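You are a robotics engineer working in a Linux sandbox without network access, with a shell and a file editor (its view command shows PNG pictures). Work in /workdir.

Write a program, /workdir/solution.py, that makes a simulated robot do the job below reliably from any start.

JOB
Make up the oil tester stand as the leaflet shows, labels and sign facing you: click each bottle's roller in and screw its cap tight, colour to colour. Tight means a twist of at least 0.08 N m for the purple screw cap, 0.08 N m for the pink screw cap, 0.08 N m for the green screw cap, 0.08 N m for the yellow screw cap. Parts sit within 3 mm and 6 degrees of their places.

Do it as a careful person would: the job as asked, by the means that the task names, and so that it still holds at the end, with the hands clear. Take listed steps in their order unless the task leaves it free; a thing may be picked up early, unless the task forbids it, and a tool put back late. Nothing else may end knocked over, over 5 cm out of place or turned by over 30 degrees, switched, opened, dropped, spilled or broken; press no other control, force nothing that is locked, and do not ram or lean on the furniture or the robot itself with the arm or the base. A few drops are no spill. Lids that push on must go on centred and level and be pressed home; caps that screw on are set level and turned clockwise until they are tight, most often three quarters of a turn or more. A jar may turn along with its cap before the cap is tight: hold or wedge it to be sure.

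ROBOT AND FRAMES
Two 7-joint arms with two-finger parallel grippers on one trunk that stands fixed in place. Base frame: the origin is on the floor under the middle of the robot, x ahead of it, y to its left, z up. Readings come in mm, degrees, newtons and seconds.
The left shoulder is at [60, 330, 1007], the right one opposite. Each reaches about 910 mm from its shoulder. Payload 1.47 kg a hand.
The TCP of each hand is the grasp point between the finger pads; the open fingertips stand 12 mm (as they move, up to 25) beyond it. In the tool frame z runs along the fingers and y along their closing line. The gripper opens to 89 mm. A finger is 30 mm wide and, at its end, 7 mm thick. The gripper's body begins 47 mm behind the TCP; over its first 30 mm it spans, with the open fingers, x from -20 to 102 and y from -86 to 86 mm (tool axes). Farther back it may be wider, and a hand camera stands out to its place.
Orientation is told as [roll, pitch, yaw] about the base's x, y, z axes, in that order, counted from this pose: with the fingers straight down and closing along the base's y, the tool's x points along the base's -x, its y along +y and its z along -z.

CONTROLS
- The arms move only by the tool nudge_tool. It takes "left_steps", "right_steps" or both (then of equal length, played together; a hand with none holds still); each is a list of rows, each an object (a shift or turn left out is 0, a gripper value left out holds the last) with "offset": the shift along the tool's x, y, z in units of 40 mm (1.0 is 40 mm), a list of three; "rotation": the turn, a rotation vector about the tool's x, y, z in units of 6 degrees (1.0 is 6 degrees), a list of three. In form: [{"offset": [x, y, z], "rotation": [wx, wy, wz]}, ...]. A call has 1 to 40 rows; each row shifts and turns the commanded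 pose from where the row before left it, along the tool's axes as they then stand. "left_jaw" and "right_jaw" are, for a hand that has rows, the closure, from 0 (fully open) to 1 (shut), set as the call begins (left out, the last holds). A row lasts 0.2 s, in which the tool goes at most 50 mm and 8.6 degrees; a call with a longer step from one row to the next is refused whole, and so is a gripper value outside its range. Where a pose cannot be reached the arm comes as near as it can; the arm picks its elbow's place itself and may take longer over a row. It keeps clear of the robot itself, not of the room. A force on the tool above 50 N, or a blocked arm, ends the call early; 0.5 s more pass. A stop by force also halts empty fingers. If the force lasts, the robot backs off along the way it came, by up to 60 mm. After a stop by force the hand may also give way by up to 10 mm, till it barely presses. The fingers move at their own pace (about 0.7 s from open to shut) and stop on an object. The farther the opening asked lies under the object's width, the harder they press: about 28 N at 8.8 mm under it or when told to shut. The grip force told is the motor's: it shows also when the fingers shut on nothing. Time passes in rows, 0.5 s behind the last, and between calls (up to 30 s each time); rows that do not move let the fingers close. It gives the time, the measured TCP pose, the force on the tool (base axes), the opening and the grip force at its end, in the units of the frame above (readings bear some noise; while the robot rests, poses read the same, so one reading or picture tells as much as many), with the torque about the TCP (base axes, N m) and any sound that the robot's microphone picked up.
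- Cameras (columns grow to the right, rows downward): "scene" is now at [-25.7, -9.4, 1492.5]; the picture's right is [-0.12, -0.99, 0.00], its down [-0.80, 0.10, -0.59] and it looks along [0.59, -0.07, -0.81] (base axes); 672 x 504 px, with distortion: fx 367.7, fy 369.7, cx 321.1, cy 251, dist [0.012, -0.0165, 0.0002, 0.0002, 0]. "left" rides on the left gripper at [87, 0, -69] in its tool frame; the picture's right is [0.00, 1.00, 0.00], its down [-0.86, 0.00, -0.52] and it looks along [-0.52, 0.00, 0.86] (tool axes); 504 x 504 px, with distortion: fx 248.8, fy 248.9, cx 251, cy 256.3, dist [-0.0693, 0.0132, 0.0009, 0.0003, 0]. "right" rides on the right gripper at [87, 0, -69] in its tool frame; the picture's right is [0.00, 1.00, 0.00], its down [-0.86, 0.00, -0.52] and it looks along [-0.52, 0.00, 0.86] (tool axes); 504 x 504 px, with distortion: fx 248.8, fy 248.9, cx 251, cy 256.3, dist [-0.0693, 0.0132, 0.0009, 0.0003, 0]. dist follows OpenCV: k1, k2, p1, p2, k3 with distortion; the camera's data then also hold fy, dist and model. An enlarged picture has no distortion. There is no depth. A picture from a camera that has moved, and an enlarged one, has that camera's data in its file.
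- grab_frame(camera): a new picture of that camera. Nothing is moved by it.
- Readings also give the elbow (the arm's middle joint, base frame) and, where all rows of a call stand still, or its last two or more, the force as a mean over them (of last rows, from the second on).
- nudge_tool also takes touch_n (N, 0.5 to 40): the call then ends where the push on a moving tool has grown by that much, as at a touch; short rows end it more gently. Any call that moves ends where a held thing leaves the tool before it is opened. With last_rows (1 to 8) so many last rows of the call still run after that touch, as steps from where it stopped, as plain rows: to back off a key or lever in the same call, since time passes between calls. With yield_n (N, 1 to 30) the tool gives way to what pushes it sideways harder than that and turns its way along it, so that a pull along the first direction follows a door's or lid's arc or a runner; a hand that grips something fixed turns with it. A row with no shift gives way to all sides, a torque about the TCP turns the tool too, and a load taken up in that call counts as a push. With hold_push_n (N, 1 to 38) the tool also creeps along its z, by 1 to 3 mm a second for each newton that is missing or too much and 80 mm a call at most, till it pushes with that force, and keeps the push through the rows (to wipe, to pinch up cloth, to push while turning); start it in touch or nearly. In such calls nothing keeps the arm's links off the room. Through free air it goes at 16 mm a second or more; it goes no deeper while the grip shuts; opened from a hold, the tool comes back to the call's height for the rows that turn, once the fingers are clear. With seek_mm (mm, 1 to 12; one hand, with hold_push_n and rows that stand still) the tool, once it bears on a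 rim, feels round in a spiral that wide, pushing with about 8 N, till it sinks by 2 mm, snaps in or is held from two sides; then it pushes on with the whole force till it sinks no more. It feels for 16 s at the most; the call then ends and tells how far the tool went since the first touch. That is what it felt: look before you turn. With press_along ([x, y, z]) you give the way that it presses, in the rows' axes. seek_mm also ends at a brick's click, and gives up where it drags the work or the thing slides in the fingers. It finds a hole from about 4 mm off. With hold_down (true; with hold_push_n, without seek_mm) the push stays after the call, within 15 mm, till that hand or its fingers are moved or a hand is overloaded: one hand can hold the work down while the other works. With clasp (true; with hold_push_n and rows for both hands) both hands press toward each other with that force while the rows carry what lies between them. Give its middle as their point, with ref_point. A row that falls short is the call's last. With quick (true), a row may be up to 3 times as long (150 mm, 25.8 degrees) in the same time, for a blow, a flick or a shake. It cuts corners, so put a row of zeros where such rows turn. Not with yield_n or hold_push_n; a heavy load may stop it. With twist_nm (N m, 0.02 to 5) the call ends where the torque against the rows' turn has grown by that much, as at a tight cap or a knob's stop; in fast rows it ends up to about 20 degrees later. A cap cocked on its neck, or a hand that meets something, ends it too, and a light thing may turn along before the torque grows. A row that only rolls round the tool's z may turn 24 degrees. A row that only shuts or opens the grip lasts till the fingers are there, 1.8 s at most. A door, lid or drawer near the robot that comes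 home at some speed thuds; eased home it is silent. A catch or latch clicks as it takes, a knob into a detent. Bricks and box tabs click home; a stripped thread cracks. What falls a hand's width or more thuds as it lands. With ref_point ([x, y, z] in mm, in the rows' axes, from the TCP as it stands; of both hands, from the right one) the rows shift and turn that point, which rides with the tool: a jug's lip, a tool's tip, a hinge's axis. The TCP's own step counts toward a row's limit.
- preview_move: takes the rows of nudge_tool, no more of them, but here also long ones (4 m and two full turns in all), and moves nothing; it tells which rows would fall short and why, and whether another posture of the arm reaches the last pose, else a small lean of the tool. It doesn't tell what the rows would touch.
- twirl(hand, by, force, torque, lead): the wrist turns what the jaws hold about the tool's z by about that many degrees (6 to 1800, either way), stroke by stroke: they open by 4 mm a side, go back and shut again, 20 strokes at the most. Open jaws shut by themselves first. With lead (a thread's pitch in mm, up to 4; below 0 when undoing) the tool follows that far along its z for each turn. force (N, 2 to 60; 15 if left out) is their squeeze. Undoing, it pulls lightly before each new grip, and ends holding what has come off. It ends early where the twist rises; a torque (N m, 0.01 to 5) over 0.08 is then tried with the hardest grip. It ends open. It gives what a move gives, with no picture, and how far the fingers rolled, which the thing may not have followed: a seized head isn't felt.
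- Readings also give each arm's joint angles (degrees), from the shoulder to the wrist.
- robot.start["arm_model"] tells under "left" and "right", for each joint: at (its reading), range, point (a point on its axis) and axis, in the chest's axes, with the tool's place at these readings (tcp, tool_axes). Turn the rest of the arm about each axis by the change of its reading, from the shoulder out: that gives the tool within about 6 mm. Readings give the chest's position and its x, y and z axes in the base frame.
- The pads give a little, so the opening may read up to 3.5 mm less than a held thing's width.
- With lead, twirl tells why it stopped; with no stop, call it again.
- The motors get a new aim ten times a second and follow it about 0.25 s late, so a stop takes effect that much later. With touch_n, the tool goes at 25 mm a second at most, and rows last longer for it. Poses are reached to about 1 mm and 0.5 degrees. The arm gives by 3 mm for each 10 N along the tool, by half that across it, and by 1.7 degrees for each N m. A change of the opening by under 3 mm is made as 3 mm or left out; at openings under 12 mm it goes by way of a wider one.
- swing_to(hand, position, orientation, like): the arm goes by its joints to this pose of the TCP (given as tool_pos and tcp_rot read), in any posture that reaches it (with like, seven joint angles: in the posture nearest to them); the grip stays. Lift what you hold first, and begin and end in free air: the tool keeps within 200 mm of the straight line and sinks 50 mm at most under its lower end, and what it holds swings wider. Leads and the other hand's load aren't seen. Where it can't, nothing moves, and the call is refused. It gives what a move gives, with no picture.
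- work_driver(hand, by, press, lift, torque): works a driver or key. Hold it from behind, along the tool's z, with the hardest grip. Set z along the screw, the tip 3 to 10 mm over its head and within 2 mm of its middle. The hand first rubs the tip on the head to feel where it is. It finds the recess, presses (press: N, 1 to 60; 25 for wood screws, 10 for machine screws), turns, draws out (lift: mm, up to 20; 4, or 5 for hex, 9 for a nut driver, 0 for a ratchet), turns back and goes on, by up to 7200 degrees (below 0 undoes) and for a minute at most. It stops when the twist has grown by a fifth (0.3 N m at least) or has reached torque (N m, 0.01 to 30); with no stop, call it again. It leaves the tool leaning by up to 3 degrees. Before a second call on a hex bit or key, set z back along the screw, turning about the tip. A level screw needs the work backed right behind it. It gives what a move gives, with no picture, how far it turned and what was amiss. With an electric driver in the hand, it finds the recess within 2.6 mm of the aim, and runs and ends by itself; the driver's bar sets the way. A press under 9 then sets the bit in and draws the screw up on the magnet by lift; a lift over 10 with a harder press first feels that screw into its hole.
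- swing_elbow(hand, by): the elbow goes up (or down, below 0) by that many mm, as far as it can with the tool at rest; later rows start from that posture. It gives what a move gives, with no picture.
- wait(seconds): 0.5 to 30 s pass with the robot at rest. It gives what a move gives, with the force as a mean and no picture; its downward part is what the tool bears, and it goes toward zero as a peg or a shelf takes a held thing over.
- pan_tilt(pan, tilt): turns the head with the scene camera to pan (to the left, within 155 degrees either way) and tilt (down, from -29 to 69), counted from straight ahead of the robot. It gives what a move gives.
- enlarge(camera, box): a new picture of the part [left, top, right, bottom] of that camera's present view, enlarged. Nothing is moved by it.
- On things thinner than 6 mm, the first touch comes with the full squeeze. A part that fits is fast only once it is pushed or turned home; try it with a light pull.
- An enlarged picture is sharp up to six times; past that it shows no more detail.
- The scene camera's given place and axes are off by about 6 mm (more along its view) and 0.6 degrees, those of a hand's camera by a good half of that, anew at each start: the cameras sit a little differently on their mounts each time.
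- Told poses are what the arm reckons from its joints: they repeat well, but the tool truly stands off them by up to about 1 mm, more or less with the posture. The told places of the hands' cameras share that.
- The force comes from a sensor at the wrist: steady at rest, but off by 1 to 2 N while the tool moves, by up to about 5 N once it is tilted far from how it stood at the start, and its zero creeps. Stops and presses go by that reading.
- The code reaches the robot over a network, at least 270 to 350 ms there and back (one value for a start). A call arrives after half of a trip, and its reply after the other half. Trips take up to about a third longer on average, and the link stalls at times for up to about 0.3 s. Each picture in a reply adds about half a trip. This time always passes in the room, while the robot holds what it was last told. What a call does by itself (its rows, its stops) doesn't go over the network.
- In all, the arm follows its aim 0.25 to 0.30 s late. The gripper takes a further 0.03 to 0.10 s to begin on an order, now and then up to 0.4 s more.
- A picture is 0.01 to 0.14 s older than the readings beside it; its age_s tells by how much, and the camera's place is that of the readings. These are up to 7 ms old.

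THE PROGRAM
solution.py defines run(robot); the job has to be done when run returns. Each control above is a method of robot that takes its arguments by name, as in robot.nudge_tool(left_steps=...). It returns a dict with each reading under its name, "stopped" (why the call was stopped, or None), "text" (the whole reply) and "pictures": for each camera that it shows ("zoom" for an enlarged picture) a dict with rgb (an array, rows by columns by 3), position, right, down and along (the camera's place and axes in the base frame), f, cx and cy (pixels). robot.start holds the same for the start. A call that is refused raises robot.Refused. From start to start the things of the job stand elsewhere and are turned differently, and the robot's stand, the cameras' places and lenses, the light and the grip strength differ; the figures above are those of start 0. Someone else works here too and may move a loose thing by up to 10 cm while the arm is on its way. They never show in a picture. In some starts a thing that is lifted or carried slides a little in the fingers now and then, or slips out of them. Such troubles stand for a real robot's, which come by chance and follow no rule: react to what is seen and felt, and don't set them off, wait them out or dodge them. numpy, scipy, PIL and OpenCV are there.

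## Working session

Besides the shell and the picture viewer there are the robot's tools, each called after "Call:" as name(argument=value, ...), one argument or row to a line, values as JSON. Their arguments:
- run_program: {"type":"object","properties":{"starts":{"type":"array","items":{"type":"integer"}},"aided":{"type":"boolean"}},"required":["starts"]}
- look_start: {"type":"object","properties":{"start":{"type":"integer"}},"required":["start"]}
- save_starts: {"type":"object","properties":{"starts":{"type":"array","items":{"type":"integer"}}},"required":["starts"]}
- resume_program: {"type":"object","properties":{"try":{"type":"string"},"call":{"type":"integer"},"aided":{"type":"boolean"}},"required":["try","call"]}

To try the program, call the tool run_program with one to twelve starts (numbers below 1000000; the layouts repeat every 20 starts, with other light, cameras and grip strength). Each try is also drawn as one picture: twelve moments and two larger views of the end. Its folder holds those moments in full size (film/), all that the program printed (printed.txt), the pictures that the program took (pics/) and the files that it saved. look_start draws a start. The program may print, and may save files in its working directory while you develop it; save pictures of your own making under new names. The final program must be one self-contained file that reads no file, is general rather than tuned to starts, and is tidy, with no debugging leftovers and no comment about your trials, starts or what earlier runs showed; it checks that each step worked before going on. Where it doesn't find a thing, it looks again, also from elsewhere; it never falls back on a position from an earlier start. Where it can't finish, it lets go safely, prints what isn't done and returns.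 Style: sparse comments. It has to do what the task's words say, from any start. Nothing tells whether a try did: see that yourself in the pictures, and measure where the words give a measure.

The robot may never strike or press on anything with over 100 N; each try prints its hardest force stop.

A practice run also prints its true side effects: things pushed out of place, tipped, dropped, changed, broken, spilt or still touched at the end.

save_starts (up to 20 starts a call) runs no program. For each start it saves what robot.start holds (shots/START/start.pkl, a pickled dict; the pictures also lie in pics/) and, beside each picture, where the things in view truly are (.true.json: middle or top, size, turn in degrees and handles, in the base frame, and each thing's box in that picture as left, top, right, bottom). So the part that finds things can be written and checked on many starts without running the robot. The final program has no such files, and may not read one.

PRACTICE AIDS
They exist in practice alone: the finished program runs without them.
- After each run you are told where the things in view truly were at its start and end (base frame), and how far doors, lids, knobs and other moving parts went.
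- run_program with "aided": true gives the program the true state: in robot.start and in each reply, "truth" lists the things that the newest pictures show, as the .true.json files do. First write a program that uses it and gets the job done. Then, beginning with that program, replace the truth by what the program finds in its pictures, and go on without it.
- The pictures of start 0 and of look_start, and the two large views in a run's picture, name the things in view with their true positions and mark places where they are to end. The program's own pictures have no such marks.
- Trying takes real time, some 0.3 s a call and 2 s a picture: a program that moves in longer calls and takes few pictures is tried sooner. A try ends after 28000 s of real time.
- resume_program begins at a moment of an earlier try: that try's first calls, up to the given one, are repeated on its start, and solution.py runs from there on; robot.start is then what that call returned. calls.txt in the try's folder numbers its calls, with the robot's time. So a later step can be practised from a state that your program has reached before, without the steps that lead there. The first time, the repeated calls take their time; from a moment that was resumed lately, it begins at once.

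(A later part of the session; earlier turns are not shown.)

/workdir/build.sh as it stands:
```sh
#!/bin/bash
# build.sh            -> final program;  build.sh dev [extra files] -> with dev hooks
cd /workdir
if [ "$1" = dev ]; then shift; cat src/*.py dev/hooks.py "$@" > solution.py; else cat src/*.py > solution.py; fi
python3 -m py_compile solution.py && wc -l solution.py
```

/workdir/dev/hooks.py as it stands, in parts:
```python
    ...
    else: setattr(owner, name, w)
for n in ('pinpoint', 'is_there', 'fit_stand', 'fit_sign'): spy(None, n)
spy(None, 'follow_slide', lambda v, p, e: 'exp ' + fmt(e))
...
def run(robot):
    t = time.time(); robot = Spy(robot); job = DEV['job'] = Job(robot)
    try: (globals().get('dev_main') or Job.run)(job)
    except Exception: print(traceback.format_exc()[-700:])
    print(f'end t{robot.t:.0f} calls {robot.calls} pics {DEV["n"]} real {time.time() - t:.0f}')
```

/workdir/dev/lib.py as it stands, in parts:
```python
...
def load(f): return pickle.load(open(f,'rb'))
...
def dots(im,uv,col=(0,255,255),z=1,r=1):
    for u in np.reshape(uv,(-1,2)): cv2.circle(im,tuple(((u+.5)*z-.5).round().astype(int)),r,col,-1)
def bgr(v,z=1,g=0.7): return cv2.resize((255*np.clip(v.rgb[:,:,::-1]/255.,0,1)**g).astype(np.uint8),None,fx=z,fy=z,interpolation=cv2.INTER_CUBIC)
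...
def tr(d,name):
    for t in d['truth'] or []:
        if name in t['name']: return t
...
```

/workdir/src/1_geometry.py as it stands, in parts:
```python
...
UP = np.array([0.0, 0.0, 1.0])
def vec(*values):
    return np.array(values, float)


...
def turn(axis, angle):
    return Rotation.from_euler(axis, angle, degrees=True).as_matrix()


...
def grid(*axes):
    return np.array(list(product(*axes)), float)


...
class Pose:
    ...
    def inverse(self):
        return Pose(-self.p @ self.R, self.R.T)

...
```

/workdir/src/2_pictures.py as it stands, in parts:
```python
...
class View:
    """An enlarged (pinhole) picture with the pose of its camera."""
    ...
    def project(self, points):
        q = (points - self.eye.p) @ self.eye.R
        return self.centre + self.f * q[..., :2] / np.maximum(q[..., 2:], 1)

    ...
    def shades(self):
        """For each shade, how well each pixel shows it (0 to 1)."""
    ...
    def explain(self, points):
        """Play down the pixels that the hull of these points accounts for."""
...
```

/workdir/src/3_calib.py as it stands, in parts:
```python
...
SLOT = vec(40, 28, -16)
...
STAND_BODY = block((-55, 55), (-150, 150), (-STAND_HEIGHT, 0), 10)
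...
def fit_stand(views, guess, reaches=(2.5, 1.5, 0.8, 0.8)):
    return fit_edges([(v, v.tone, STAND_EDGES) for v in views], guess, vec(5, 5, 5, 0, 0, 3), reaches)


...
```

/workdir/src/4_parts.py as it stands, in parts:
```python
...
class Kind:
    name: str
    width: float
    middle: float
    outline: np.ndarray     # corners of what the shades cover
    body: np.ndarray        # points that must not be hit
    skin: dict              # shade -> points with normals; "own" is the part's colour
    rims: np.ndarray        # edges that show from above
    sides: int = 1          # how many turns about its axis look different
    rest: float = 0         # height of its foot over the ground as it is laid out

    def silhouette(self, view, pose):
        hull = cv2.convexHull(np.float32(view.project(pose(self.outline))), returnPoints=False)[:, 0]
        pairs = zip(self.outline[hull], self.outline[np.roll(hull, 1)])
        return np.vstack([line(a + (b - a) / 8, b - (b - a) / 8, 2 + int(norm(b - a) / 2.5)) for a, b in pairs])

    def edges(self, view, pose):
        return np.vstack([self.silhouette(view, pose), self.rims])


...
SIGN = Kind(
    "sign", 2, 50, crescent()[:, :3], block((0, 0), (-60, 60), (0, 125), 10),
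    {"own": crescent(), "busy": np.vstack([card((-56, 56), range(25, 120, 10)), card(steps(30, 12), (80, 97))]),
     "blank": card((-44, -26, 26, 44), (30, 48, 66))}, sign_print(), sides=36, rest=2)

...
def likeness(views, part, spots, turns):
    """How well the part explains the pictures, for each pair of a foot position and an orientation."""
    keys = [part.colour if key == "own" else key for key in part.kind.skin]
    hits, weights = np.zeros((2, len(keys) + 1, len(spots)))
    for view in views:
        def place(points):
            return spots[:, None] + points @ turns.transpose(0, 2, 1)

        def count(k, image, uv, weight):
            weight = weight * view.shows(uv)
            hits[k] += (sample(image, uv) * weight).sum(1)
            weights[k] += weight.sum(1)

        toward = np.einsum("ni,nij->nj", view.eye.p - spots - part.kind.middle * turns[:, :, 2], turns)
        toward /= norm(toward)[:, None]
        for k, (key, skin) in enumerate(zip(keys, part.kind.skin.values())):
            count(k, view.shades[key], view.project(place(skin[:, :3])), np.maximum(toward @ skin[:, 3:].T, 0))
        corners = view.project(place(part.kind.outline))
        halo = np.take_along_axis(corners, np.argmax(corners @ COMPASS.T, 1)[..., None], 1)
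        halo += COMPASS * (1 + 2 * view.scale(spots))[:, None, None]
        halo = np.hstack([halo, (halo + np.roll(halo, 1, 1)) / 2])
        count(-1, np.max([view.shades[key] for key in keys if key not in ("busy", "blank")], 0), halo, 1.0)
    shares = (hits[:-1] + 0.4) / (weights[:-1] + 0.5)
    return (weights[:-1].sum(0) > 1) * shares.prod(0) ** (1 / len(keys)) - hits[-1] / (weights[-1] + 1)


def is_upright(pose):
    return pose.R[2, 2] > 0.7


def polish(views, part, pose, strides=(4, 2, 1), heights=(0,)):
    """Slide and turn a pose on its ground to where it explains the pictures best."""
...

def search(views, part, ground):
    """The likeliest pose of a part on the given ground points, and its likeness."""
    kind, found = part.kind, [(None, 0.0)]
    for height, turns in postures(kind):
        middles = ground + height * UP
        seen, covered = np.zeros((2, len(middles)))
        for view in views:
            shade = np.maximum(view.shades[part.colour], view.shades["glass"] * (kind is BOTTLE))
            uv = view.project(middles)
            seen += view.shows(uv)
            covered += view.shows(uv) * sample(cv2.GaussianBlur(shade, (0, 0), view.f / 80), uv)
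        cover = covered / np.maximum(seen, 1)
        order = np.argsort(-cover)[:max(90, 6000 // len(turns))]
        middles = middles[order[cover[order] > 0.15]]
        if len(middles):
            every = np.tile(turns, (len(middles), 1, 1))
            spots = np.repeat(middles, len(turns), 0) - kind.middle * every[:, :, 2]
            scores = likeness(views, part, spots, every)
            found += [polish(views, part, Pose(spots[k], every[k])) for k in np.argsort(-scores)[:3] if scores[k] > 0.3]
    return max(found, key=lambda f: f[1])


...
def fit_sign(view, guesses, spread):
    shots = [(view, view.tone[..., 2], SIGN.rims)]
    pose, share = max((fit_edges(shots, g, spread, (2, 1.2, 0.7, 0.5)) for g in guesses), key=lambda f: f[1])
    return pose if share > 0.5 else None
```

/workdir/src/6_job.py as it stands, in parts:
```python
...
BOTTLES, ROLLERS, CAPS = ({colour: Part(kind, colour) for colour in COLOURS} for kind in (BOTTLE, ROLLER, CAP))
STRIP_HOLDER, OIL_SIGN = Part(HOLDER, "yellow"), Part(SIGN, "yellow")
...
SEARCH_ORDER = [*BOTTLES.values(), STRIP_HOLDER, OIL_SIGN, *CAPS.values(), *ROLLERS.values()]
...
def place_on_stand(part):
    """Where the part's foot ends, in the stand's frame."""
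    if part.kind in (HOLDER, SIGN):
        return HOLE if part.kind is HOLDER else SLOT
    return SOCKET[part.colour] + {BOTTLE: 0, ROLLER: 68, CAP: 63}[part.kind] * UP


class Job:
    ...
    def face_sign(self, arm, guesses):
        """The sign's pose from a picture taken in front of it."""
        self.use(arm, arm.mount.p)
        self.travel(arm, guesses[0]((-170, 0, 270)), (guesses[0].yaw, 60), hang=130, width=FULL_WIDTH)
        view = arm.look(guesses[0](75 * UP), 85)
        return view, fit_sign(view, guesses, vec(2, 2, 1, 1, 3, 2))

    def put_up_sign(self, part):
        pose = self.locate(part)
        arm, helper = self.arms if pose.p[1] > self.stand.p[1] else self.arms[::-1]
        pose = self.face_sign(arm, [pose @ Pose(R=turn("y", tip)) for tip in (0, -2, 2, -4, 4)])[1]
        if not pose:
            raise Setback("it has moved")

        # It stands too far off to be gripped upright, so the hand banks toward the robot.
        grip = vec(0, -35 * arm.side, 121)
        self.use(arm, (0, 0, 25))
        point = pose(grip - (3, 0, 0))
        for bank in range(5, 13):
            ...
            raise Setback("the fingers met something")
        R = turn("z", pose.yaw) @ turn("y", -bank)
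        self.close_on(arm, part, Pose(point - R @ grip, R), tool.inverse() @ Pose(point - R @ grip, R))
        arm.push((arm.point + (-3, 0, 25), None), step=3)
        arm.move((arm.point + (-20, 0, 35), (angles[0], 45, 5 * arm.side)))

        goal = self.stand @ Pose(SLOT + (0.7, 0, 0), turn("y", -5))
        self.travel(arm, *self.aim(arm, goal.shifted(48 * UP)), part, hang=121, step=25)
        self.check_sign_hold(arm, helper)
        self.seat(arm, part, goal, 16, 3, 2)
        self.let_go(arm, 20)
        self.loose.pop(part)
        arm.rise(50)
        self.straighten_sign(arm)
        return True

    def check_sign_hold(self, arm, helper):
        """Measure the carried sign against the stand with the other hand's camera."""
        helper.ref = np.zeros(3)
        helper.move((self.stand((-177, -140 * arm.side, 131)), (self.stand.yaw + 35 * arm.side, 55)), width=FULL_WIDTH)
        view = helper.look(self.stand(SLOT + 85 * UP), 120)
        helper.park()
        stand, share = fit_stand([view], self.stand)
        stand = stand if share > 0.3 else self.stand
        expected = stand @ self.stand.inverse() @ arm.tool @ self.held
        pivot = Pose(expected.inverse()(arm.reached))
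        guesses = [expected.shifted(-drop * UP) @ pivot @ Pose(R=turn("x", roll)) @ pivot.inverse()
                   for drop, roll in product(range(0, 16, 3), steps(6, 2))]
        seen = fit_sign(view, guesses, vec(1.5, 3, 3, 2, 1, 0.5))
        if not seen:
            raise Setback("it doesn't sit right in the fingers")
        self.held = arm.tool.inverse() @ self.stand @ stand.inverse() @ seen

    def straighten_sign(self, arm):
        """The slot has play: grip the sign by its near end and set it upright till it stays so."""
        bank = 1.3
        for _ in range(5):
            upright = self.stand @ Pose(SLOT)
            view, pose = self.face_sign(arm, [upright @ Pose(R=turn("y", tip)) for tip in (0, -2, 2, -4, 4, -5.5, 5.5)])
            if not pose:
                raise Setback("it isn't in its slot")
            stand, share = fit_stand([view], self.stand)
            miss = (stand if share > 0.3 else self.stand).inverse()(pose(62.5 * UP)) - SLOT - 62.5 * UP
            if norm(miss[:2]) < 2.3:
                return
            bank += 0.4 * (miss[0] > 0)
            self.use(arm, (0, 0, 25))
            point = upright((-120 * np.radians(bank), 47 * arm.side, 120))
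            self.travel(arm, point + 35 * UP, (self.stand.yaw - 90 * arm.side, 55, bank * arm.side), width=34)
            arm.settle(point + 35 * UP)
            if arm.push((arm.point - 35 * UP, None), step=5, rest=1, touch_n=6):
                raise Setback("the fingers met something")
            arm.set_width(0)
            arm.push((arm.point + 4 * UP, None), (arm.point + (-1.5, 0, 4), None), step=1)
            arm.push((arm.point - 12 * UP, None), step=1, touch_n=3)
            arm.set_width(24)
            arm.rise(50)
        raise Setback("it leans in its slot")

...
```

```bash
cd /workdir; grep -v fit_stand runs/030_start1/log.txt | cut -c1-260 | sed -n 1,140p
```

```text
  calibrate c13 p5 True P[0.5 1.  0.9] yaw0.1 axis[ 0.3  0.2 57.3]
  survey c19 p8   {'grB': [733, 220, 748], 'yeB': [736, 295, 748], 'siS': [608, 272, 750], 'piC': [665, 220, 748], 'grC': [666, 290, 748]}
  calibrate c27 p12 True P[-3.1 -4.3 -4.5] yaw0.1 axis[-0.1 -0.  57.3]
  survey c33 p15   {'grB': [733, 220, 748], 'yeB': [736, 295, 748], 'siS': [608, 272, 750], 'piC': [665, 220, 748], 'grC': [666, 290, 748], 'puB': [732, -202, 748], 'piB': [735, -277, 748], 'hoH': [801, -236, 748], 'puC': [665, -271, 748], 'yeC': [665, -201, 7
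== purple bottle t 54.8
  survey c37 p17   {'grB': [733, 220, 748], 'yeB': [736, 295, 748], 'siS': [608, 272, 750], 'piC': [665, 220, 748], 'grC': [666, 290, 748], 'puB': [732, -202, 748], 'piB': [735, -277, 748], 'hoH': [802, -236, 748], 'puC': [665, -271, 748], 'yeC': [665, -201, 7
  find_label c37 p17 P[ 732.4 -201.8  747.9] yaw13.0 axis[ 0.   0.  57.3] 
  locate c37 p17 P[ 732.4 -201.8  747.9] yaw13.0 axis[ 0.   0.  57.3] 
  choose c37 p17 plan right h54 pick[13. 31.] place[-0.1 31. ] spot[719.6 124.2 757.9] open42 
  pinpoint c39 p18 P[ 732.3 -201.2  747.9] yaw14.0 axis[-0.   0.  57.3] 
  is_there c39 p18 True 
  follow_slide c48 p19 P[686.9 124.3 807. ] yaw-0.4 axis[-0.1 -0.3 57.3] exp P[686.9 124.3 807. ] yaw-0.4 axis[-0.1 -0.3 57.3]
  sight_place c49 p20 [719.5 124.  757.9] 
   c54 t97 r [713.3, 124.0, 822.2] [-0.3, 31.1, 179.6] F [-0.4, 0.1, 0.1] w 26.0 stopped in row 13 (right hand): the force on the tool changed by as mu 
  seat c54 p20 None rest [0.1 0.2 0. ]
  pinpoint c58 p21 P[719.6 123.9 757.9] yaw0.6 axis[ 0.   0.  57.3] 
  is_there c58 p21 True 
  fit c58 p21 True 
== pink bottle t 102.2
  survey c62 p23   {'grB': [733, 220, 748], 'yeB': [736, 295, 748], 'siS': [608, 272, 750], 'piC': [665, 220, 748], 'grC': [666, 290, 748], 'piB': [734, -276, 748], 'hoH': [802, -236, 748], 'puC': [665, -271, 748], 'yeC': [665, -201, 748], 'piR': [602, -260, 7
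  find_label c62 p23 P[ 734.2 -275.6  748.1] yaw-19.0 axis[ 0.   0.  57.3] 
  locate c62 p23 P[ 734.2 -275.6  748.1] yaw-19.0 axis[ 0.   0.  57.3] 
  choose c62 p23 plan right h54 pick[-19.  31.] place[-0.1 31. ] spot[719.4  66.4 758.1] open42 
  pinpoint c64 p24 P[ 734.7 -275.8  748.1] yaw-22.1 axis[ 0.  -0.  57.3] 
  is_there c64 p24 True 
  follow_slide c76 p25 P[686.1  66.3 806.2] yaw-0.4 axis[ 0.1 -0.1 57.3] exp P[686.1  66.3 806.2] yaw-0.4 axis[ 0.1 -0.1 57.3]
  sight_place c77 p26 [719.4  66.2 758.1] 
   c80 t145 r [713.7, 66.6, 823.0] [-0.1, 30.9, 179.6] F [-0.1, -0.3, 0.0] w 26.0 stopped in row 14 (right hand): the force on the tool changed by as mu 
  seat c80 p26 None rest [0.3 0.5 0.6]
  pinpoint c84 p27 P[719.5  66.5 758.1] yaw0.0 axis[ 0.  -0.  57.3] 
  is_there c84 p27 True 
  fit c84 p27 True 
== green bottle t 150.3
  survey c89 p29   {'grB': [733, 220, 748], 'yeB': [736, 295, 748], 'siS': [602, 291, 750], 'piC': [665, 220, 748], 'grC': [666, 290, 748], 'hoH': [802, -236, 748], 'puC': [665, -271, 748], 'yeC': [665, -201, 748], 'piR': [602, -260, 752], 'grR': [602, -205, 7
  find_label c89 p29 P[732.7 219.9 748.4] yaw-5.0 axis[ 0.   0.  57.3] 
  locate c89 p29 P[732.7 219.9 748.4] yaw-5.0 axis[ 0.   0.  57.3] 
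  choose c89 p29 plan left h54 pick[-5. 31.] place[-0.3 31. ] spot[718.7   9.  758.4] open42 
  pinpoint c91 p30 P[731.5 220.2 748.4] yaw-9.2 axis[ 0.   0.  57.3] 
  is_there c91 p30 True 
  follow_slide c100 p31 P[687.7   9.9 806.9] yaw-0.3 axis[-0.2 -0.  57.3] exp P[687.7   9.9 806.9] yaw-0.3 axis[-0.2 -0.  57.3]
  sight_place c101 p32 [719.1   9.5 758.4] 
   c106 t192 l [713.5, 9.6, 838.8] [0.0, 31.1, 179.8] F [-0.1, -0.3, -0.6] w 26.0 stopped in row 7 (left hand): the force on the tool changed by as much 
  follow_slide c108 p33 P[720.    9.5 781.5] yaw-0.2 axis[-0.2  0.  57.3] exp P[720.    9.5 781.5] yaw-0.2 axis[-0.2  0.  57.3]
   c113 t203 l [712.9, 9.4, 823.0] [-0.1, 31.4, 179.8] F [0.2, -0.9, 0.4] w 26.0 stopped in row 15 (left hand): the force on the tool changed by as muc 
  seat c113 p33 None rest [0.5 0.  0.3]
  pinpoint c117 p34 P[719.6   9.6 758.4] yaw-0.4 axis[ 0.   0.  57.3] 
  is_there c117 p34 True 
  fit c117 p34 True 
== yellow bottle t 207.9
  survey c121 p36   {'yeB': [736, 294, 749], 'siS': [603, 291, 751], 'piC': [665, 220, 749], 'grC': [666, 290, 749], 'hoH': [802, -236, 748], 'puC': [665, -271, 748], 'yeC': [665, -201, 748], 'piR': [602, -260, 752], 'grR': [602, -205, 752], 'puR': [602, 226, 
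  find_label c121 p36 P[735.8 294.3 749. ] yaw28.0 axis[ 0.   0.  57.3] 
  locate c121 p36 P[735.8 294.3 749. ] yaw28.0 axis[ 0.   0.  57.3] 
  choose c121 p36 plan left h54 pick[28. 31.] place[-0.3 31. ] spot[718.5 -48.6 759. ] open42 
  pinpoint c123 p37 P[735.4 295.5 749. ] yaw27.0 axis[ 0.   0.  57.3] 
  is_there c123 p37 True 
  follow_slide c132 p38 P[688.1 -47.8 807. ] yaw-0.0 axis[-0.1 -0.1 57.3] exp P[688.1 -47.8 807. ] yaw-0.0 axis[-0.1 -0.1 57.3]
  sight_place c133 p39 [719.2 -48.3 759. ] 
   c136 t246 l [713.2, -48.3, 823.5] [0.0, 31.1, 180.0] F [0.4, -0.3, 0.7] w 26.0 stopped in row 14 (left hand): the force on the tool changed by as muc 
  seat c136 p39 None rest [0.3 0.  0.2]
  pinpoint c140 p40 P[719.2 -48.  759. ] yaw-0.1 axis[ 0.  -0.  57.3] 
  is_there c140 p40 True 
  fit c140 p40 True 
== purple roller t 250.7
  survey c144 p42   {'siS': [608, 272, 751], 'piC': [665, 220, 749], 'grC': [665, 290, 749], 'hoH': [802, -236, 748], 'puC': [665, -271, 748], 'yeC': [665, -201, 748], 'piR': [602, -260, 752], 'grR': [602, -205, 752], 'puR': [602, 226, 753]}
  survey c149 p44   {'siS': [608, 272, 751], 'piC': [665, 220, 749], 'grC': [665, 290, 749], 'hoH': [801, -236, 748], 'puC': [665, -271, 748], 'yeC': [665, -201, 748], 'piR': [601, -260, 752], 'grR': [601, -205, 752], 'puR': [602, 226, 753]}
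  survey c156 p47   {'siS': [596, 307, 751], 'piC': [666, 220, 749], 'grC': [666, 290, 749], 'hoH': [801, -236, 748], 'puC': [665, -271, 748], 'yeC': [665, -201, 748], 'piR': [601, -260, 752], 'grR': [601, -205, 752], 'puR': [602, 226, 753]}
  survey c163 p50   {'siS': [596, 307, 751], 'piC': [666, 220, 749], 'grC': [666, 290, 749], 'hoH': [802, -236, 748], 'puC': [665, -272, 748], 'yeC': [666, -201, 748], 'piR': [602, -261, 752], 'grR': [603, -206, 752], 'puR': [602, 226, 753]}
  locate SETBACK it isn't to be seen
  fit SETBACK it isn't to be seen
  survey c169 p52   {'siS': [811, 255, 751], 'piC': [665, 220, 749], 'grC': [666, 290, 749], 'hoH': [802, -236, 748], 'puC': [665, -272, 748], 'yeC': [666, -201, 748], 'piR': [602, -261, 752], 'grR': [603, -206, 752], 'puR': [602, 226, 753], 'yeR': [603, 281, 
  locate c169 p52 P[601.9 226.1 752.7] yaw0.0 axis[ 0.   0.  57.3] 
  choose c169 p52 None 
  rearrange SETBACK it lies where it can't be gripped
  fit SETBACK it lies where it can't be gripped
  survey c175 p54   {'siS': [811, 255, 751], 'piC': [665, 220, 749], 'grC': [666, 291, 749], 'hoH': [802, -236, 748], 'puC': [665, -272, 748], 'yeC': [666, -201, 748], 'piR': [602, -261, 752], 'grR': [603, -206, 752], 'puR': [602, 226, 753], 'yeR': [603, 281, 
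  locate c175 p54 P[602.  226.1 752.6] yaw0.0 axis[ 0.   0.  57.3] 
  choose c175 p54 None 
  rearrange SETBACK it lies where it can't be gripped
  fit SETBACK it lies where it can't be gripped
  survey c181 p56   {'siS': [811, 255, 750], 'piC': [665, 220, 748], 'grC': [666, 291, 748], 'hoH': [802, -236, 748], 'puC': [665, -272, 748], 'yeC': [666, -201, 748], 'piR': [602, -261, 752], 'grR': [603, -206, 752], 'puR': [602, 226, 752], 'yeR': [603, 281, 
  locate c181 p56 P[602.1 225.7 752.4] yaw0.0 axis[ 0.   0.  57.3] 
  choose c181 p56 None 
  rearrange SETBACK it lies where it can't be gripped
  fit SETBACK it lies where it can't be gripped
  survey c187 p58   {'siS': [811, 255, 750], 'piC': [665, 220, 748], 'grC': [666, 290, 748], 'hoH': [802, -236, 748], 'puC': [665, -272, 748], 'yeC': [666, -201, 748], 'piR': [602, -261, 752], 'grR': [603, -206, 752], 'puR': [602, 226, 752], 'yeR': [603, 281, 
  locate c187 p58 P[602.2 226.1 752.4] yaw0.0 axis[ 0.   0.  57.3] 
  choose c187 p58 None 
  rearrange SETBACK it lies where it can't be gripped
  fit SETBACK it lies where it can't be gripped
  survey c193 p60   {'siS': [811, 255, 751], 'piC': [665, 220, 749], 'grC': [666, 290, 749], 'hoH': [802, -236, 748], 'puC': [665, -272, 748], 'yeC': [666, -201, 748], 'piR': [602, -261, 752], 'grR': [603, -206, 752], 'puR': [602, 226, 753], 'yeR': [603, 281, 
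  locate c193 p60 P[602.3 226.  752.7] yaw0.0 axis[ 0.   0.  57.3] 
  choose c193 p60 None 
  rearrange SETBACK it lies where it can't be gripped
  fit SETBACK it lies where it can't be gripped
  survey c199 p62   {'siS': [603, 292, 751], 'piC': [665, 221, 749], 'grC': [666, 291, 749], 'hoH': [802, -236, 748], 'puC': [665, -272, 748], 'yeC': [666, -201, 748], 'piR': [602, -261, 752], 'grR': [603, -206, 752], 'puR': [603, 226, 753], 'yeR': [603, 281, 
  locate c199 p62 P[602.7 225.5 753.2] yaw0.0 axis[ 0.   0.  57.3] 
  choose c199 p62 None 
  rearrange SETBACK it lies where it can't be gripped
  fit SETBACK it lies where it can't be gripped
  survey c205 p64   {'siS': [603, 292, 751], 'piC': [665, 221, 749], 'grC': [666, 291, 749], 'hoH': [802, -236, 748], 'puC': [665, -272, 748], 'yeC': [666, -201, 748], 'piR': [602, -261, 752], 'grR': [603, -206, 752], 'puR': [603, 226, 753], 'yeR': [603, 281, 
  locate c205 p64 P[602.6 225.6 753.2] yaw0.0 axis[ 0.   0.  57.3] 
  choose c205 p64 None 
  rearrange SETBACK it lies where it can't be gripped
  fit SETBACK it lies where it can't be gripped
== pink roller t 381.3
  survey c211 p66   {'siS': [603, 292, 751], 'piC': [665, 221, 749], 'grC': [666, 291, 749], 'hoH': [802, -236, 748], 'puC': [665, -272, 748], 'yeC': [665, -201, 748], 'piR': [602, -260, 752], 'grR': [601, -206, 752], 'puR': [603, 226, 753], 'yeR': [603, 281, 
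  locate c211 p66 P[ 602.5 -259.5  752.2] yaw0.0 axis[ 0.   0.  57.3] 
  choose c211 p66 plan right h18.5 pick[ 0. 17.] place[31. 17.] spot[719.6  66.5 826.2] open24 
  pinpoint c213 p67 P[ 601.8 -260.9  752.2] yaw0.0 axis[ 0.  -0.  57.3] 
  is_there c213 p67 True 
  follow_slide c222 p68 P[665.8  34.2 862.9] yaw30.8 axis[-0.3 -0.5 57.3] exp P[665.8  34.2 862.9] yaw30.8 axis[-0.3 -0.5 57.3]
  pinpoint c223 p69 P[719.6  65.6 758.2] yaw-0.1 axis[ 0.  -0.  57.3] 
  sight_place c223 p69 [719.6  65.6 826.2] 
   c228 t419 r [719.3, 66.2, 867.0] [0.1, 17.2, -149.2] F [-1.0, -0.2, 0.2] w 14.9 stopped in row 12 (right hand): the force on the tool changed by as mu 
  seat c228 p69 None rest [-0.   0.6  0.2]
   c229 t423 r [718.9, 66.2, 865.9] [0.3, 18.0, -149.1] F [-0.5, 0.4, 0.9] w 14.9 stopped in row 16 (right hand): the force on the tool changed by as mu snap
  click c230 p69 None 
  pinpoint c234 p70 P[719.9  65.7 826.2] yaw31.0 axis[ 0.   0.  57.3] 
  is_there c234 p70 True 
  fit c234 p70 True 
== green roller t 429.5
  survey c238 p72   {'siS': [603, 292, 751], 'piC': [665, 221, 749], 'grC': [666, 291, 749], 'hoH': [802, -236, 748], 'puC': [666, -271, 748], 'yeC': [666, -201, 748], 'grR': [602, -205, 752], 'puR': [603, 226, 753], 'yeR': [603, 281, 753]}
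  locate c238 p72 P[ 601.6 -204.9  752.4] yaw0.0 axis[ 0.   0.  57.3] 
  choose c238 p72 plan right h18.5 pick[ 0. 15.] place[27.1 15. ] spot[719.6   8.1 826.4] open24 
  pinpoint c240 p73 P[ 601.8 -205.9  752.4] yaw-0.0 axis[ 0.  -0.  57.3] 
  is_there c240 p73 True 
  follow_slide c248 p74 P[659.4 -22.3 862. ] yaw27.1 axis[-0.4 -0.1 57.3] exp P[659.4 -22.3 862. ] yaw27.1 axis[-0.4 -0.1 57.3]
  pinpoint c249 p75 P[720.2   7.7 758.4] yaw-0.0 axis[ 0.  -0.  57.3] 
  sight_place c249 p75 [720.2   7.7 826.4] 
   c254 t466 r [720.6, 8.3, 867.5] [0.0, 15.3, -152.8] F [-0.4, 0.2, 0.9] w 14.9 stopped in row 13 (right hand): the force on the tool changed by as mu 
  seat c254 p75 None rest [0.1 0.4 0.5]
   c255 t470 r [720.7, 8.8, 866.2] [0.3, 15.9, -152.6] F [-0.2, 0.2, 1.2] w 14.9 stopped in row 15 (right hand): the force on the tool changed by as mu snap
  click c256 p75 None 
  pinpoint c260 p76 P[720.1   7.  826.4] yaw27.1 axis[ 0.   0.  57.3] 
  is_there c260 p76 True 
  fit c260 p76 True 
== yellow roller t 476.6
  survey c265 p78   {'siS': [811, 255, 751], 'piC': [665, 220, 749], 'grC': [666, 290, 749], 'hoH': [802, -236, 748], 'puC': [666, -271, 748], 'yeC': [666, -201, 748], 'puR': [602, 226, 753], 'yeR': [603, 281, 753]}
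  locate c265 p78 P[603.2 281.2 752.5] yaw0.0 axis[ 0.   0.  57.3] 
  choose c265 p78 None 
```

```bash
cd /workdir; grep -v -e fit_stand -e survey runs/030_start1/log.txt | cut -c1-200 | awk '/== pink cap/{f=1} f' | head -150; ls runs/030_start1 | head -20
```

```text
== pink cap t 639.4
  locate c349 p109 P[665.1 219.9 748.5] yaw0.0 axis[ 0.   0.  57.3] 
  choose c349 p109 None 
  choose c349 p109 None 
  rearrange SETBACK it lies where it can't be gripped
  fit SETBACK it lies where it can't be gripped
  locate c355 p111 P[664.9 220.3 748.5] yaw0.0 axis[ 0.   0.  57.3] 
  choose c355 p111 plan left h24 pick[75. 15.] place[38.3 15. ] spot[719.2  67.4 821.5] open36 
  pinpoint c357 p112 P[665.5 221.7 748.5] yaw-0.0 axis[ 0.   0.  57.3] 
  is_there c357 p112 True 
  follow_slide c369 p113 P[672.8  30.1 875.1] yaw-36.6 axis[-0.2 -0.1 57.3] exp P[672.8  30.1 875.1] yaw-36.6 axis[-0.2 -0.1 57.3]
  pinpoint c370 p114 P[719.5  67.7 758.5] yaw-0.1 axis[ 0.  -0.  57.3] 
  sight_place c370 p114 [719.5  67.7 821.5] 
   c374 t695 l [717.7, 66.0, 862.7] [-0.1, 15.2, -141.5] F [-0.5, -1.2, 0.6] w 22.3 stopped in row 13 (left hand): the force on the tool changed by as muc 
  seat c374 p114 None rest [ 0.7  0.3 -0.4]
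   c406 t781 l [718.6, 70.4, 856.5] [0.1, 14.8, 104.5] F [-0.2, -0.8, 0.3] w 22.9 stopped in row 20 (left hand): the torque grew by the amount asked; th 
   c413 t797 l [714.4, 63.9, 856.7] [0.1, 15.2, -146.7] F [-0.4, -0.5, 0.2] w 22.3 stopped in row 5 (left hand): the torque grew by the amount asked; the 
   c419 t806 l [715.0, 63.9, 856.8] [-0.2, 15.0, -143.6] F [-0.7, -1.0, 0.5] w 22.3 stopped in row 3 (left hand): the torque grew by the amount asked; the 
  screw c419 p114 None 
  pinpoint c423 p115 P[720.   67.5 821.5] yaw-36.7 axis[ 0.  -0.  57.3] 
  is_there c423 p115 True 
  fit c423 p115 True 
== green cap t 810.7
  locate c427 p117 P[665.5 290.1 748.5] yaw0.0 axis[ 0.   0.  57.3] 
  choose c427 p117 plan left h24 pick[ 0. 15.] place[34.1 15. ] spot[719.5   9.1 821.5] open36 
  pinpoint c429 p118 P[664.9 290.4 748.5] yaw0.0 axis[ 0.   0.  57.3] 
  is_there c429 p118 True 
  fit SETBACK the grip missed
  locate c444 p120 P[674.6 201.3 748.7] yaw0.0 axis[ 0.   0.  57.3] 
  choose c444 p120 plan left h24 pick[60. 17.] place[34.1 17. ] spot[719.6   9.3 821.7] open36 
  pinpoint c446 p121 P[674.6 202.6 748.7] yaw0.0 axis[ 0.   0.  57.3] 
  is_there c446 p121 True 
  follow_slide c458 p122 P[671.5 -23.6 876.2] yaw-25.7 axis[ 0.  -0.  57.3] exp P[671.5 -23.6 876.2] yaw-25.7 axis[ 0.  -0.  57.3]
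  pinpoint c459 p123 P[720.2   9.  758.7] yaw-0.2 axis[ 0.  -0.  57.3] 
  sight_place c459 p123 [720.2   9.  821.7] 
   c464 t884 l [717.7, 7.2, 862.7] [-0.2, 17.1, -145.7] F [-0.2, -0.5, 0.0] w 23.2 stopped in row 14 (left hand): the force on the tool changed by as muc 
  seat c464 p123 None rest [ 0.4  0.3 -0.4]
   c496 t971 l [719.3, 12.1, 856.5] [0.0, 16.9, 107.1] F [-0.1, -0.8, -1.0] w 22.9 stopped in row 19 (left hand): the torque grew by the amount asked; th 
   c503 t988 l [717.3, 7.4, 856.5] [0.3, 17.0, -150.5] F [0.3, -1.4, 0.1] w 23.2 stopped in row 5 (left hand): the torque grew by the amount asked; the 
   c509 t998 l [717.4, 6.9, 856.5] [0.1, 16.8, -146.9] F [-0.7, -1.1, 0.6] w 23.2 stopped in row 3 (left hand): the torque grew by the amount asked; the 
  screw c509 p123 None 
  pinpoint c513 p124 P[720.4   9.  821.7] yaw-25.9 axis[ 0.  -0.  57.3] 
  is_there c513 p124 True 
  fit c513 p124 True 
== holder t 1002.8
  locate c518 p126 P[ 801.7 -236.3  748.1] yaw0.0 axis[ 0.   0.  57.3] 
  choose c518 p126 plan right h43 pick[ 0. 35.] place[74.8 35. ] spot[ 733.2 -109.3  764.1] open48 
  pinpoint c520 p127 P[ 802.4 -236.6  748.1] yaw-0.0 axis[ 0.   0.  57.3] 
  is_there c520 p127 True 
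  follow_slide c529 p128 P[ 726.5 -139.8  806.5] yaw74.5 axis[-0.2 -0.1 57.3] exp P[ 726.5 -139.8  806.5] yaw74.5 axis[-0.2 -0.1 57.3]
  sight_place c530 p129 [ 734.8 -109.6  764.1] 
   c535 t1046 r [732.3, -117.4, 818.5] [0.1, 35.2, -105.4] F [-0.5, -0.5, 0.1] w 30.4 stopped in row 12 (right hand): the force on the tool changed by as mu 
  seat c535 p129 None rest [-0.2  0.1 -0.1]
  pinpoint c539 p130 P[ 735.9 -110.   764.1] yaw74.8 axis[-0.   0.  57.3] 
  is_there c539 p130 True 
  fit c539 p130 True 
== sign t 1050.8
  locate c544 p132 P[811.1 254.2 750.2] yaw-0.0 axis[ 0.   0.  57.3] 
  fit_sign c546 p133 P[809.2 254.4 750.7] yaw-0.2 axis[-0.1 -0.1 57.3] 
  fit_sign c559 p134 P[780.1  36.3 811.2] yaw-0.2 axis[-5.1  0.6 57.1] 
   c564 t1104 l [766.3, 18.5, 900.9] [-7.3, 44.8, 84.5] F [1.0, -1.8, -1.4] w 1.9 stopped in row 14 (left hand): the force on the tool changed by as muc 
  seat c564 p134 None rest [ 0.1 -1.4  0.9]
  fit_sign c568 p135 P[779.   35.9 763.5] yaw-0.3 axis[-5.1 -0.2 57.1] 
   c575 t1131 l [774.5, 104.3, 896.4] [-2.3, 55.2, 87.8] F [1.1, -1.1, -0.7] w 1.9 stopped in row 8 (left hand): the force on the tool changed by as much 
  fit_sign c579 p136 P[778.5  35.8 763.6] yaw-0.2 axis[-1.9 -0.1 57.3] 
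   c585 t1155 l [774.6, 104.1, 896.6] [-2.5, 55.3, 87.5] F [1.1, -1.5, -1.2] w 1.9 stopped in row 9 (left hand): the force on the tool changed by as much 
  fit_sign c589 p137 P[778.3  35.8 763.6] yaw-0.4 axis[-2.1 -0.1 57.3] 
   c597 t1182 l [774.2, 104.6, 896.0] [-2.4, 55.4, 87.6] F [1.1, -1.2, -0.8] w 1.9 stopped in row 7 (left hand): the force on the tool changed by as much 
  fit_sign c601 p138 P[778.5  36.  763.6] yaw-0.3 axis[-1.9 -0.1 57.3] 
   c609 t1208 l [773.5, 104.6, 896.7] [-2.8, 55.3, 87.4] F [1.4, -1.1, -0.6] w 1.9 stopped in row 8 (left hand): the force on the tool changed by as much 
  fit_sign c613 p139 P[778.4  35.9 763.7] yaw-0.1 axis[-2.2 -0.2 57.3] 
   c621 t1235 l [774.8, 103.7, 896.1] [-2.2, 55.3, 87.8] F [1.2, -1.3, -0.3] w 1.9 stopped in row 8 (left hand): the force on the tool changed by as much 
  put_up_sign SETBACK it leans in its slot
  locate SETBACK it isn't to be seen
  put_up_sign SETBACK it isn't to be seen
  locate SETBACK it isn't to be seen
  put_up_sign SETBACK it isn't to be seen
  locate SETBACK it isn't to be seen
  put_up_sign SETBACK it isn't to be seen
  locate c716 p176 P[604.6 307.2 752.6] yaw12.0 axis[ 0.   0.  57.3] 
  fit_sign c718 p177 None 
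  put_up_sign SETBACK it has moved
  locate c724 p179 P[608.2 271.6 751.7] yaw170.0 axis[ 0.   0.  57.3] 
  put_up_sign SETBACK the left arm can't reach
  locate SETBACK it isn't to be seen
  put_up_sign SETBACK it isn't to be seen
  locate c757 p191 P[603.4 290.4 752.1] yaw-156.0 axis[ 0.   0.  57.3] 
  put_up_sign SETBACK the left arm can't reach
001__sight_stand.pkl
002__calibrate.pkl
003__calibrate.pkl
004__calibrate.pkl
005__calibrate.pkl
006__measure_stand.pkl
007__survey.pkl
008__survey.pkl
009__calibrate.pkl
010__calibrate.pkl
011__calibrate.pkl
012__calibrate.pkl
013__measure_stand.pkl
014__survey.pkl
015__survey.pkl
016_purple-bottle_survey.pkl
017_purple-bottle_survey.pkl
018_purple-bottle_take.pkl
019_purple-bottle_check_hold.pkl
020_purple-bottle_sight_place.pkl
```

```bash
cd /workdir; cat >> dev/lib.py <<'E'
def pv(f):
    d=load(f);d['rgb']=cv2.imdecode(d['rgb'],cv2.IMREAD_UNCHANGED)
    v=View(d,Pose(*d['corr']) if 'corr' in d else Pose(),d.get('balance',1.0));v.d=d;v.stand=d['stand'] and Pose(*d['stand']);return v
def pic(run,n): return pv(glob.glob(f'/workdir/runs/{run}*/{n:03d}_*.pkl')[0])
def shadeim(v):
    C={'purple':(255,0,150),'pink':(180,120,255),'green':(0,200,0),'yellow':(0,220,255),'glass':(0,0,200),'busy':(200,200,0),'blank':(70,70,70)}
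    return np.uint8(np.clip(sum(v.shades[k][...,None]*np.array(c) for k,c in C.items()),0,255))
E
cat mont.py; cat > dev/u1.py <<'E'
from lib import *
vs=[pic('030_start1',n) for n in (7,8)]
for P in (Pose((809,255,751)),Pose((811,255,751)),Pose((608,272,750),turn('z',170))):
    p,s=polish(vs,OIL_SIGN,P); print(p.p,p.yaw,s)
ims=[]
for v in vs:
    im=bgr(v)
    for P in (Pose((811,255,751)),p):
        for k,c in (('own',(0,0,255)),('busy',(255,0,0)),('blank',(0,255,0))): dots(im,v.project(P(SIGN.skin[k][:,:3])),c)
    ims+=[im,shadeim(v)]
cv2.imwrite('/tmp/a.png',np.vstack([np.hstack(ims[:2]),np.hstack(ims[2:])]))
E
cd dev; python3 u1.py
```

```text
import sys,cv2,numpy as np
def mont(files,out,cols=2,scale=1.0,label=True):
    ims=[cv2.imread(f) if isinstance(f,str) else f for f in files]
    h=max(i.shape[0] for i in ims); w=max(i.shape[1] for i in ims)
    rows=(len(ims)+cols-1)//cols
    M=np.zeros((rows*h,cols*w,3),np.uint8)
    for k,i in enumerate(ims):
        i=i.copy()
        if label and isinstance(files[k],str): cv2.putText(i,files[k].split('/')[-1][:-4],(4,14),0,0.45,(0,255,255),1)
        M[(k//cols)*h:(k//cols)*h+i.shape[0],(k%cols)*w:(k%cols)*w+i.shape[1]]=i
    if scale!=1: M=cv2.resize(M,None,fx=scale,fy=scale,interpolation=cv2.INTER_AREA if scale<1 else cv2.INTER_CUBIC)
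    cv2.imwrite(out,M)
if __name__=='__main__':
    mont(sys.argv[4:],sys.argv[1],int(sys.argv[2]),float(sys.argv[3]))
[810. 254. 751.] 0.0 0.9141665154231121
[810. 254. 751.] 0.0 0.9141665154231121
[607. 272. 750.] 170.0 0.6277501177130891
```

View /tmp/a.png

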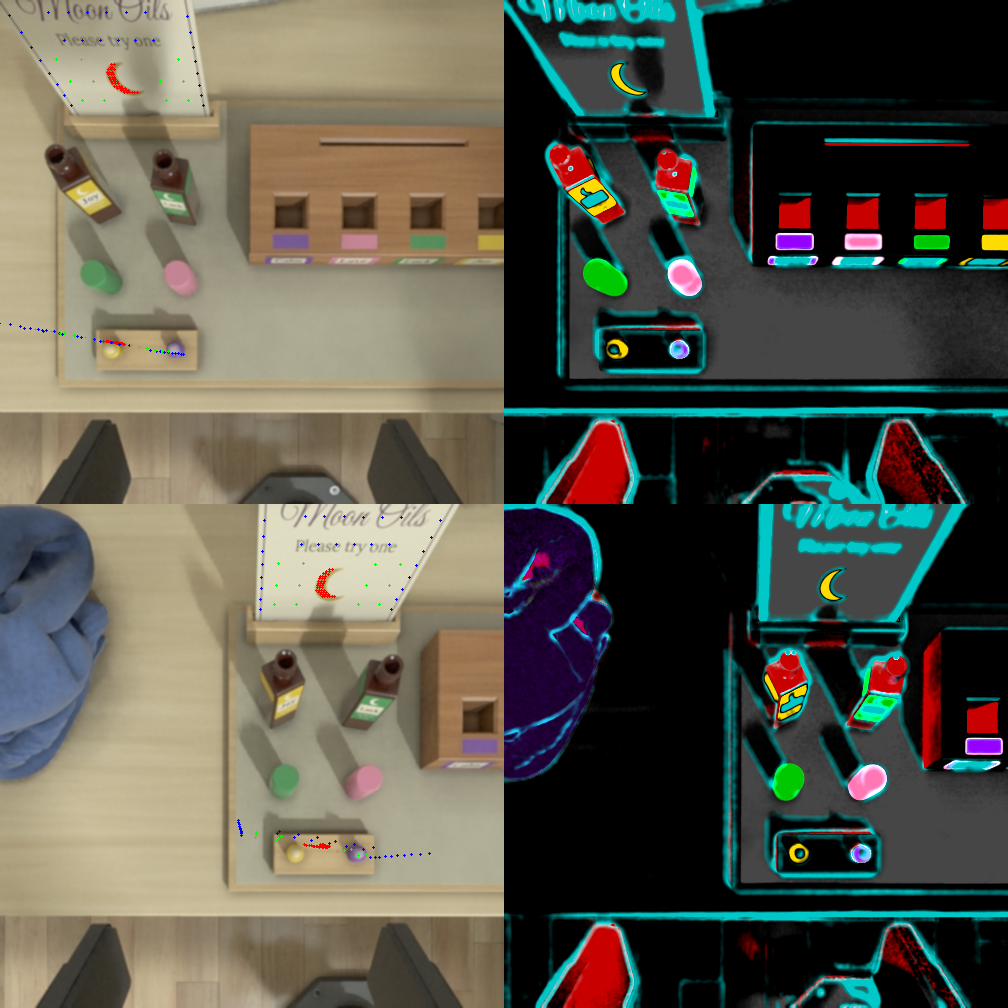

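```bash
cd /workdir; python3 - <<'E'
s=open('src/4_parts.py').read()
s=s.replace("""    return (weights[:-1].sum(0) > 1) * shares""","""    in_view = weights[:-1].sum(0) > part.kind.least_seen * sum(map(len, part.kind.skin.values()))
    return in_view * shares""")
s=s.replace("""    rest: float = 0         # height of its foot over the ground as it is laid out
""","""    rest: float = 0         # height of its foot over the ground as it is laid out
    least_seen: float = 0.03
""")
s=s.replace("sides=36, rest=2)","sides=36, rest=2, least_seen=0.3)")
s=s.replace("""def search(views, part, ground):
    \"\"\"The likeliest pose of a part on the given ground points, and its likeness.\"\"\"
    kind, found = part.kind, [(None, 0.0)]
""","""def search(views, part, ground, last=None):
    \"\"\"The likeliest pose of a part, near its last one or on the given ground points, and its likeness.\"\"\"
    kind, found = part.kind, [polish(views, part, last, (2, 1)) if last else (None, 0.0)]
    coloured = vec(0, kind.skin["own"][:, 1].mean(), kind.middle)
""")
s=s.replace("spots = np.repeat(middles, len(turns), 0) - kind.middle * every[:, :, 2]","spots = np.repeat(middles, len(turns), 0) - every @ coloured")
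open('src/4_parts.py','w').write(s)
E
cat > dev/u2.py <<'E'
from lib import *
def survey(vs,side,placed=()):
    stand=vs[0].stand
    for v in vs:
        v.explain(stand(STAND_BODY))
        for p in placed: v.explain(stand(place_on_stand(p)+p.kind.body))
    ground=stand.p+grid(np.arange(-220,170,5),np.arange(-30,450,5)*side,[-30]);o=[]
    for part in SEARCH_ORDER:
        if part in placed: continue
        p,s=search(vs,part,ground)
        if s>0.45: o.append(f'{str(part)[:2]}{part.kind.name[0].upper()}{p.p.round().astype(int)[:2]}{"" if is_upright(p) else "L"}{s:.2f}')
        if s>0.62:
            for v in vs: v.explain(p(part.kind.body))
    print(' '.join(o))
if __name__=='__main__':
  for run in ('029','030'):
    survey([pic(run,7),pic(run,8)],1);survey([pic(run,14),pic(run,15)],-1)
  survey([pic('030',41),pic('030',42)],1,list(BOTTLES.values()))
  survey([pic('030',n) for n in (45,46,47)],1,list(BOTTLES.values()))
  survey([pic('030',n) for n in (48,49,50)],-1,list(BOTTLES.values()))
  for n in (133,134,135,136,137,138,139):
    v=pic('030',n);t=tr(v.d,'sign');print(n,t and {k:t[k] for k in t if k not in('name','box')}, tr(v.d,'stand') and tr(v.d,'stand')['centre'],v.stand.p,v.stand.yaw)
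E
cd dev; python3 u2.py; grep -A40 "== sign" ../runs/030_start1/log.txt | grep fit_stand | head
```

```text
grB[733 220]0.83 yeB[736 295]0.78 siS[811 255]0.92 piC[665 221]0.98 grC[665 291]0.97 puR[602 226]0.81 yeR[602 281]0.77
puB[ 732 -200]0.79 piB[ 735 -276]0.87 hoH[ 802 -235]0.84 puC[ 665 -271]0.95 yeC[ 666 -200]0.93 piR[ 602 -260]0.94 grR[ 602 -205]0.87
grB[733 219]0.83 yeB[735 294]0.79 siS[811 254]0.92 piC[665 220]0.98 grC[665 290]0.98 puR[602 226]0.80 yeR[603 281]0.77
puB[ 732 -202]0.79 piB[ 735 -277]0.87 hoH[ 801 -236]0.83 puC[ 665 -271]0.95 yeC[ 665 -201]0.94 piR[ 602 -260]0.93 grR[ 602 -205]0.86
siS[811 255]0.91 piC[665 220]0.98 grC[666 290]0.98 puR[603 225]0.79 yeR[603 280]0.77
siS[810 255]0.81 piC[665 221]0.95 grC[665 291]0.97 puR[602 226]0.72 yeR[602 281]0.74
hoH[ 802 -236]0.73 puC[ 665 -271]0.89 yeC[ 665 -201]0.96 piR[ 602 -261]0.91 grR[ 603 -206]0.75
133 {'centre': [810.0, 255.0, 813.0], 'size': [120.0, 2.0, 125.0], 'yaw': -90.0, 'tilt': 0, 'foot_top_z': [751.0, 876.0]} [738.0, 9.0, 764.0] [738.14   9.21 778.2 ] -0.308719420683339
134 {'centre': [773.0, 38.0, 874.0], 'size': [120.0, 2.0, 125.0], 'yaw': -90.0, 'tilt': 5, 'foot_top_z': [812.0, 937.0]} [738.0, 9.0, 764.0] [738.14   9.21 778.2 ] -0.308719420683339
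135 {'centre': [773.0, 36.0, 825.0], 'size': [120.0, 2.0, 125.0], 'yaw': -90.0, 'tilt': 5, 'foot_top_z': [763.0, 888.0]} [738.0, 9.0, 764.0] [738.14   9.21 778.2 ] -0.308719420683339
136 {'centre': [776.0, 36.0, 825.0], 'size': [120.0, 2.0, 125.0], 'yaw': -90.0, 'tilt': 2, 'foot_top_z': [763.0, 888.0]} [738.0, 9.0, 764.0] [738.14   9.21 778.2 ] -0.308719420683339
137 {'centre': [776.0, 36.0, 825.0], 'size': [120.0, 2.0, 125.0], 'yaw': -90.0, 'tilt': 2, 'foot_top_z': [763.0, 888.0]} [738.0, 9.0, 764.0] [738.14   9.21 778.2 ] -0.308719420683339
138 {'centre': [776.0, 36.0, 825.0], 'size': [120.0, 2.0, 125.0], 'yaw': -90.0, 'tilt': 2, 'foot_top_z': [763.0, 888.0]} [738.0, 9.0, 764.0] [738.14   9.21 778.2 ] -0.308719420683339
139 {'centre': [776.0, 36.0, 825.0], 'size': [120.0, 2.0, 125.0], 'yaw': -90.0, 'tilt': 2, 'foot_top_z': [763.0, 888.0]} [738.0, 9.0, 764.0] [738.14   9.21 778.2 ] -0.308719420683339
  fit_stand c544 p132 P[738.1   9.2 778.2] yaw-0.3 axis[ 0.  -0.  57.3] 0.56 
  fit_stand c559 p134 P[740.    8.4 777.5] yaw0.0 axis[ 0.  -0.  57.3] 0.69 
  fit_stand c568 p135 P[741.1   9.7 774.3] yaw1.0 axis[ 0.  -0.  57.3] 0.40 
  fit_stand c579 p136 P[741.4   9.7 774.3] yaw1.2 axis[ 0.  -0.  57.3] 0.40 
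  fit_stand c589 p137 P[740.9   9.2 774.2] yaw-0.3 axis[ 0.  -0.  57.3] 0.44 
  fit_stand c601 p138 P[741.1   9.8 774.4] yaw1.0 axis[ 0.  -0.  57.3] 0.36 
  fit_stand c613 p139 P[741.    9.7 774.3] yaw1.0 axis[ 0.  -0.  57.3] 0.37 
  fit_stand c629 p141 P[737.8  10.  780.4] yaw-0.1 axis[ 0.  -0.  57.3] 0.48 
  fit_stand c634 p143 P[738.1   8.2 779. ] yaw-0.4 axis[ 0.  -0.  57.3] 0.44 
  fit_stand c641 p146 P[739.1   9.2 779.6] yaw-0.3 axis[ 0.  -0.  57.3] 0.54 
```

```bash
cd /workdir; python3 - <<'E'
s=open('src/6_job.py').read()
s=s.replace("search(views, part, ground)","search(views, part, ground, self.loose.get(part))")
s=s.replace("""        self.check_sign_hold(arm, helper)
""","""        self.check_sign_hold(arm, helper)
        arm.ref = self.held.p
""")
s=s.replace("""        bank = 1.3
        for _ in range(5):
            upright = self.stand @ Pose(SLOT)
            view, pose = self.face_sign(arm, [upright @ Pose(R=turn("y", tip)) for tip in (0, -2, 2, -4, 4, -5.5, 5.5)])
""","""        bank = 1.1
        for _ in range(5):
            upright = self.stand @ Pose(SLOT)
            pose = self.face_sign(arm, [upright @ Pose(R=turn("y", tip)) for tip in (0, -2, 2, -4, 4, -5.5, 5.5)])
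""")
s=s.replace("""            stand, share = fit_stand([view], self.stand)
            miss = (stand if share > 0.3 else self.stand).inverse()(pose(62.5 * UP)) - SLOT - 62.5 * UP
""","""            miss = upright.inverse()(pose(62.5 * UP)) - 62.5 * UP
""")
s=s.replace("(arm.point + (-1.5, 0, 4), None), step=1)","(arm.point + (-2.5, -miss[1], 4), None), step=1)")
s=s.replace("        return view, fit_sign(view, guesses, vec(2, 2, 1, 1, 3, 2))","        return fit_sign(view, guesses, vec(2, 2, 1, 1, 3, 2))")
s=s.replace("for tip in (0, -2, 2, -4, 4)])[1]","for tip in (0, -2, 2, -4, 4)])")
open('src/6_job.py','w').write(s)
s=open('dev/hooks.py').read()
s=s.replace("('pinpoint', 'is_there', 'fit_stand', 'fit_sign')","('pinpoint', 'is_there', 'fit_sign')")
s=s.replace("""    print(f'end t""","""    print(f'end t""")
open('dev/hooks.py','w').write(s)
E
./build.sh dev
```

```text
1393 solution.py
```

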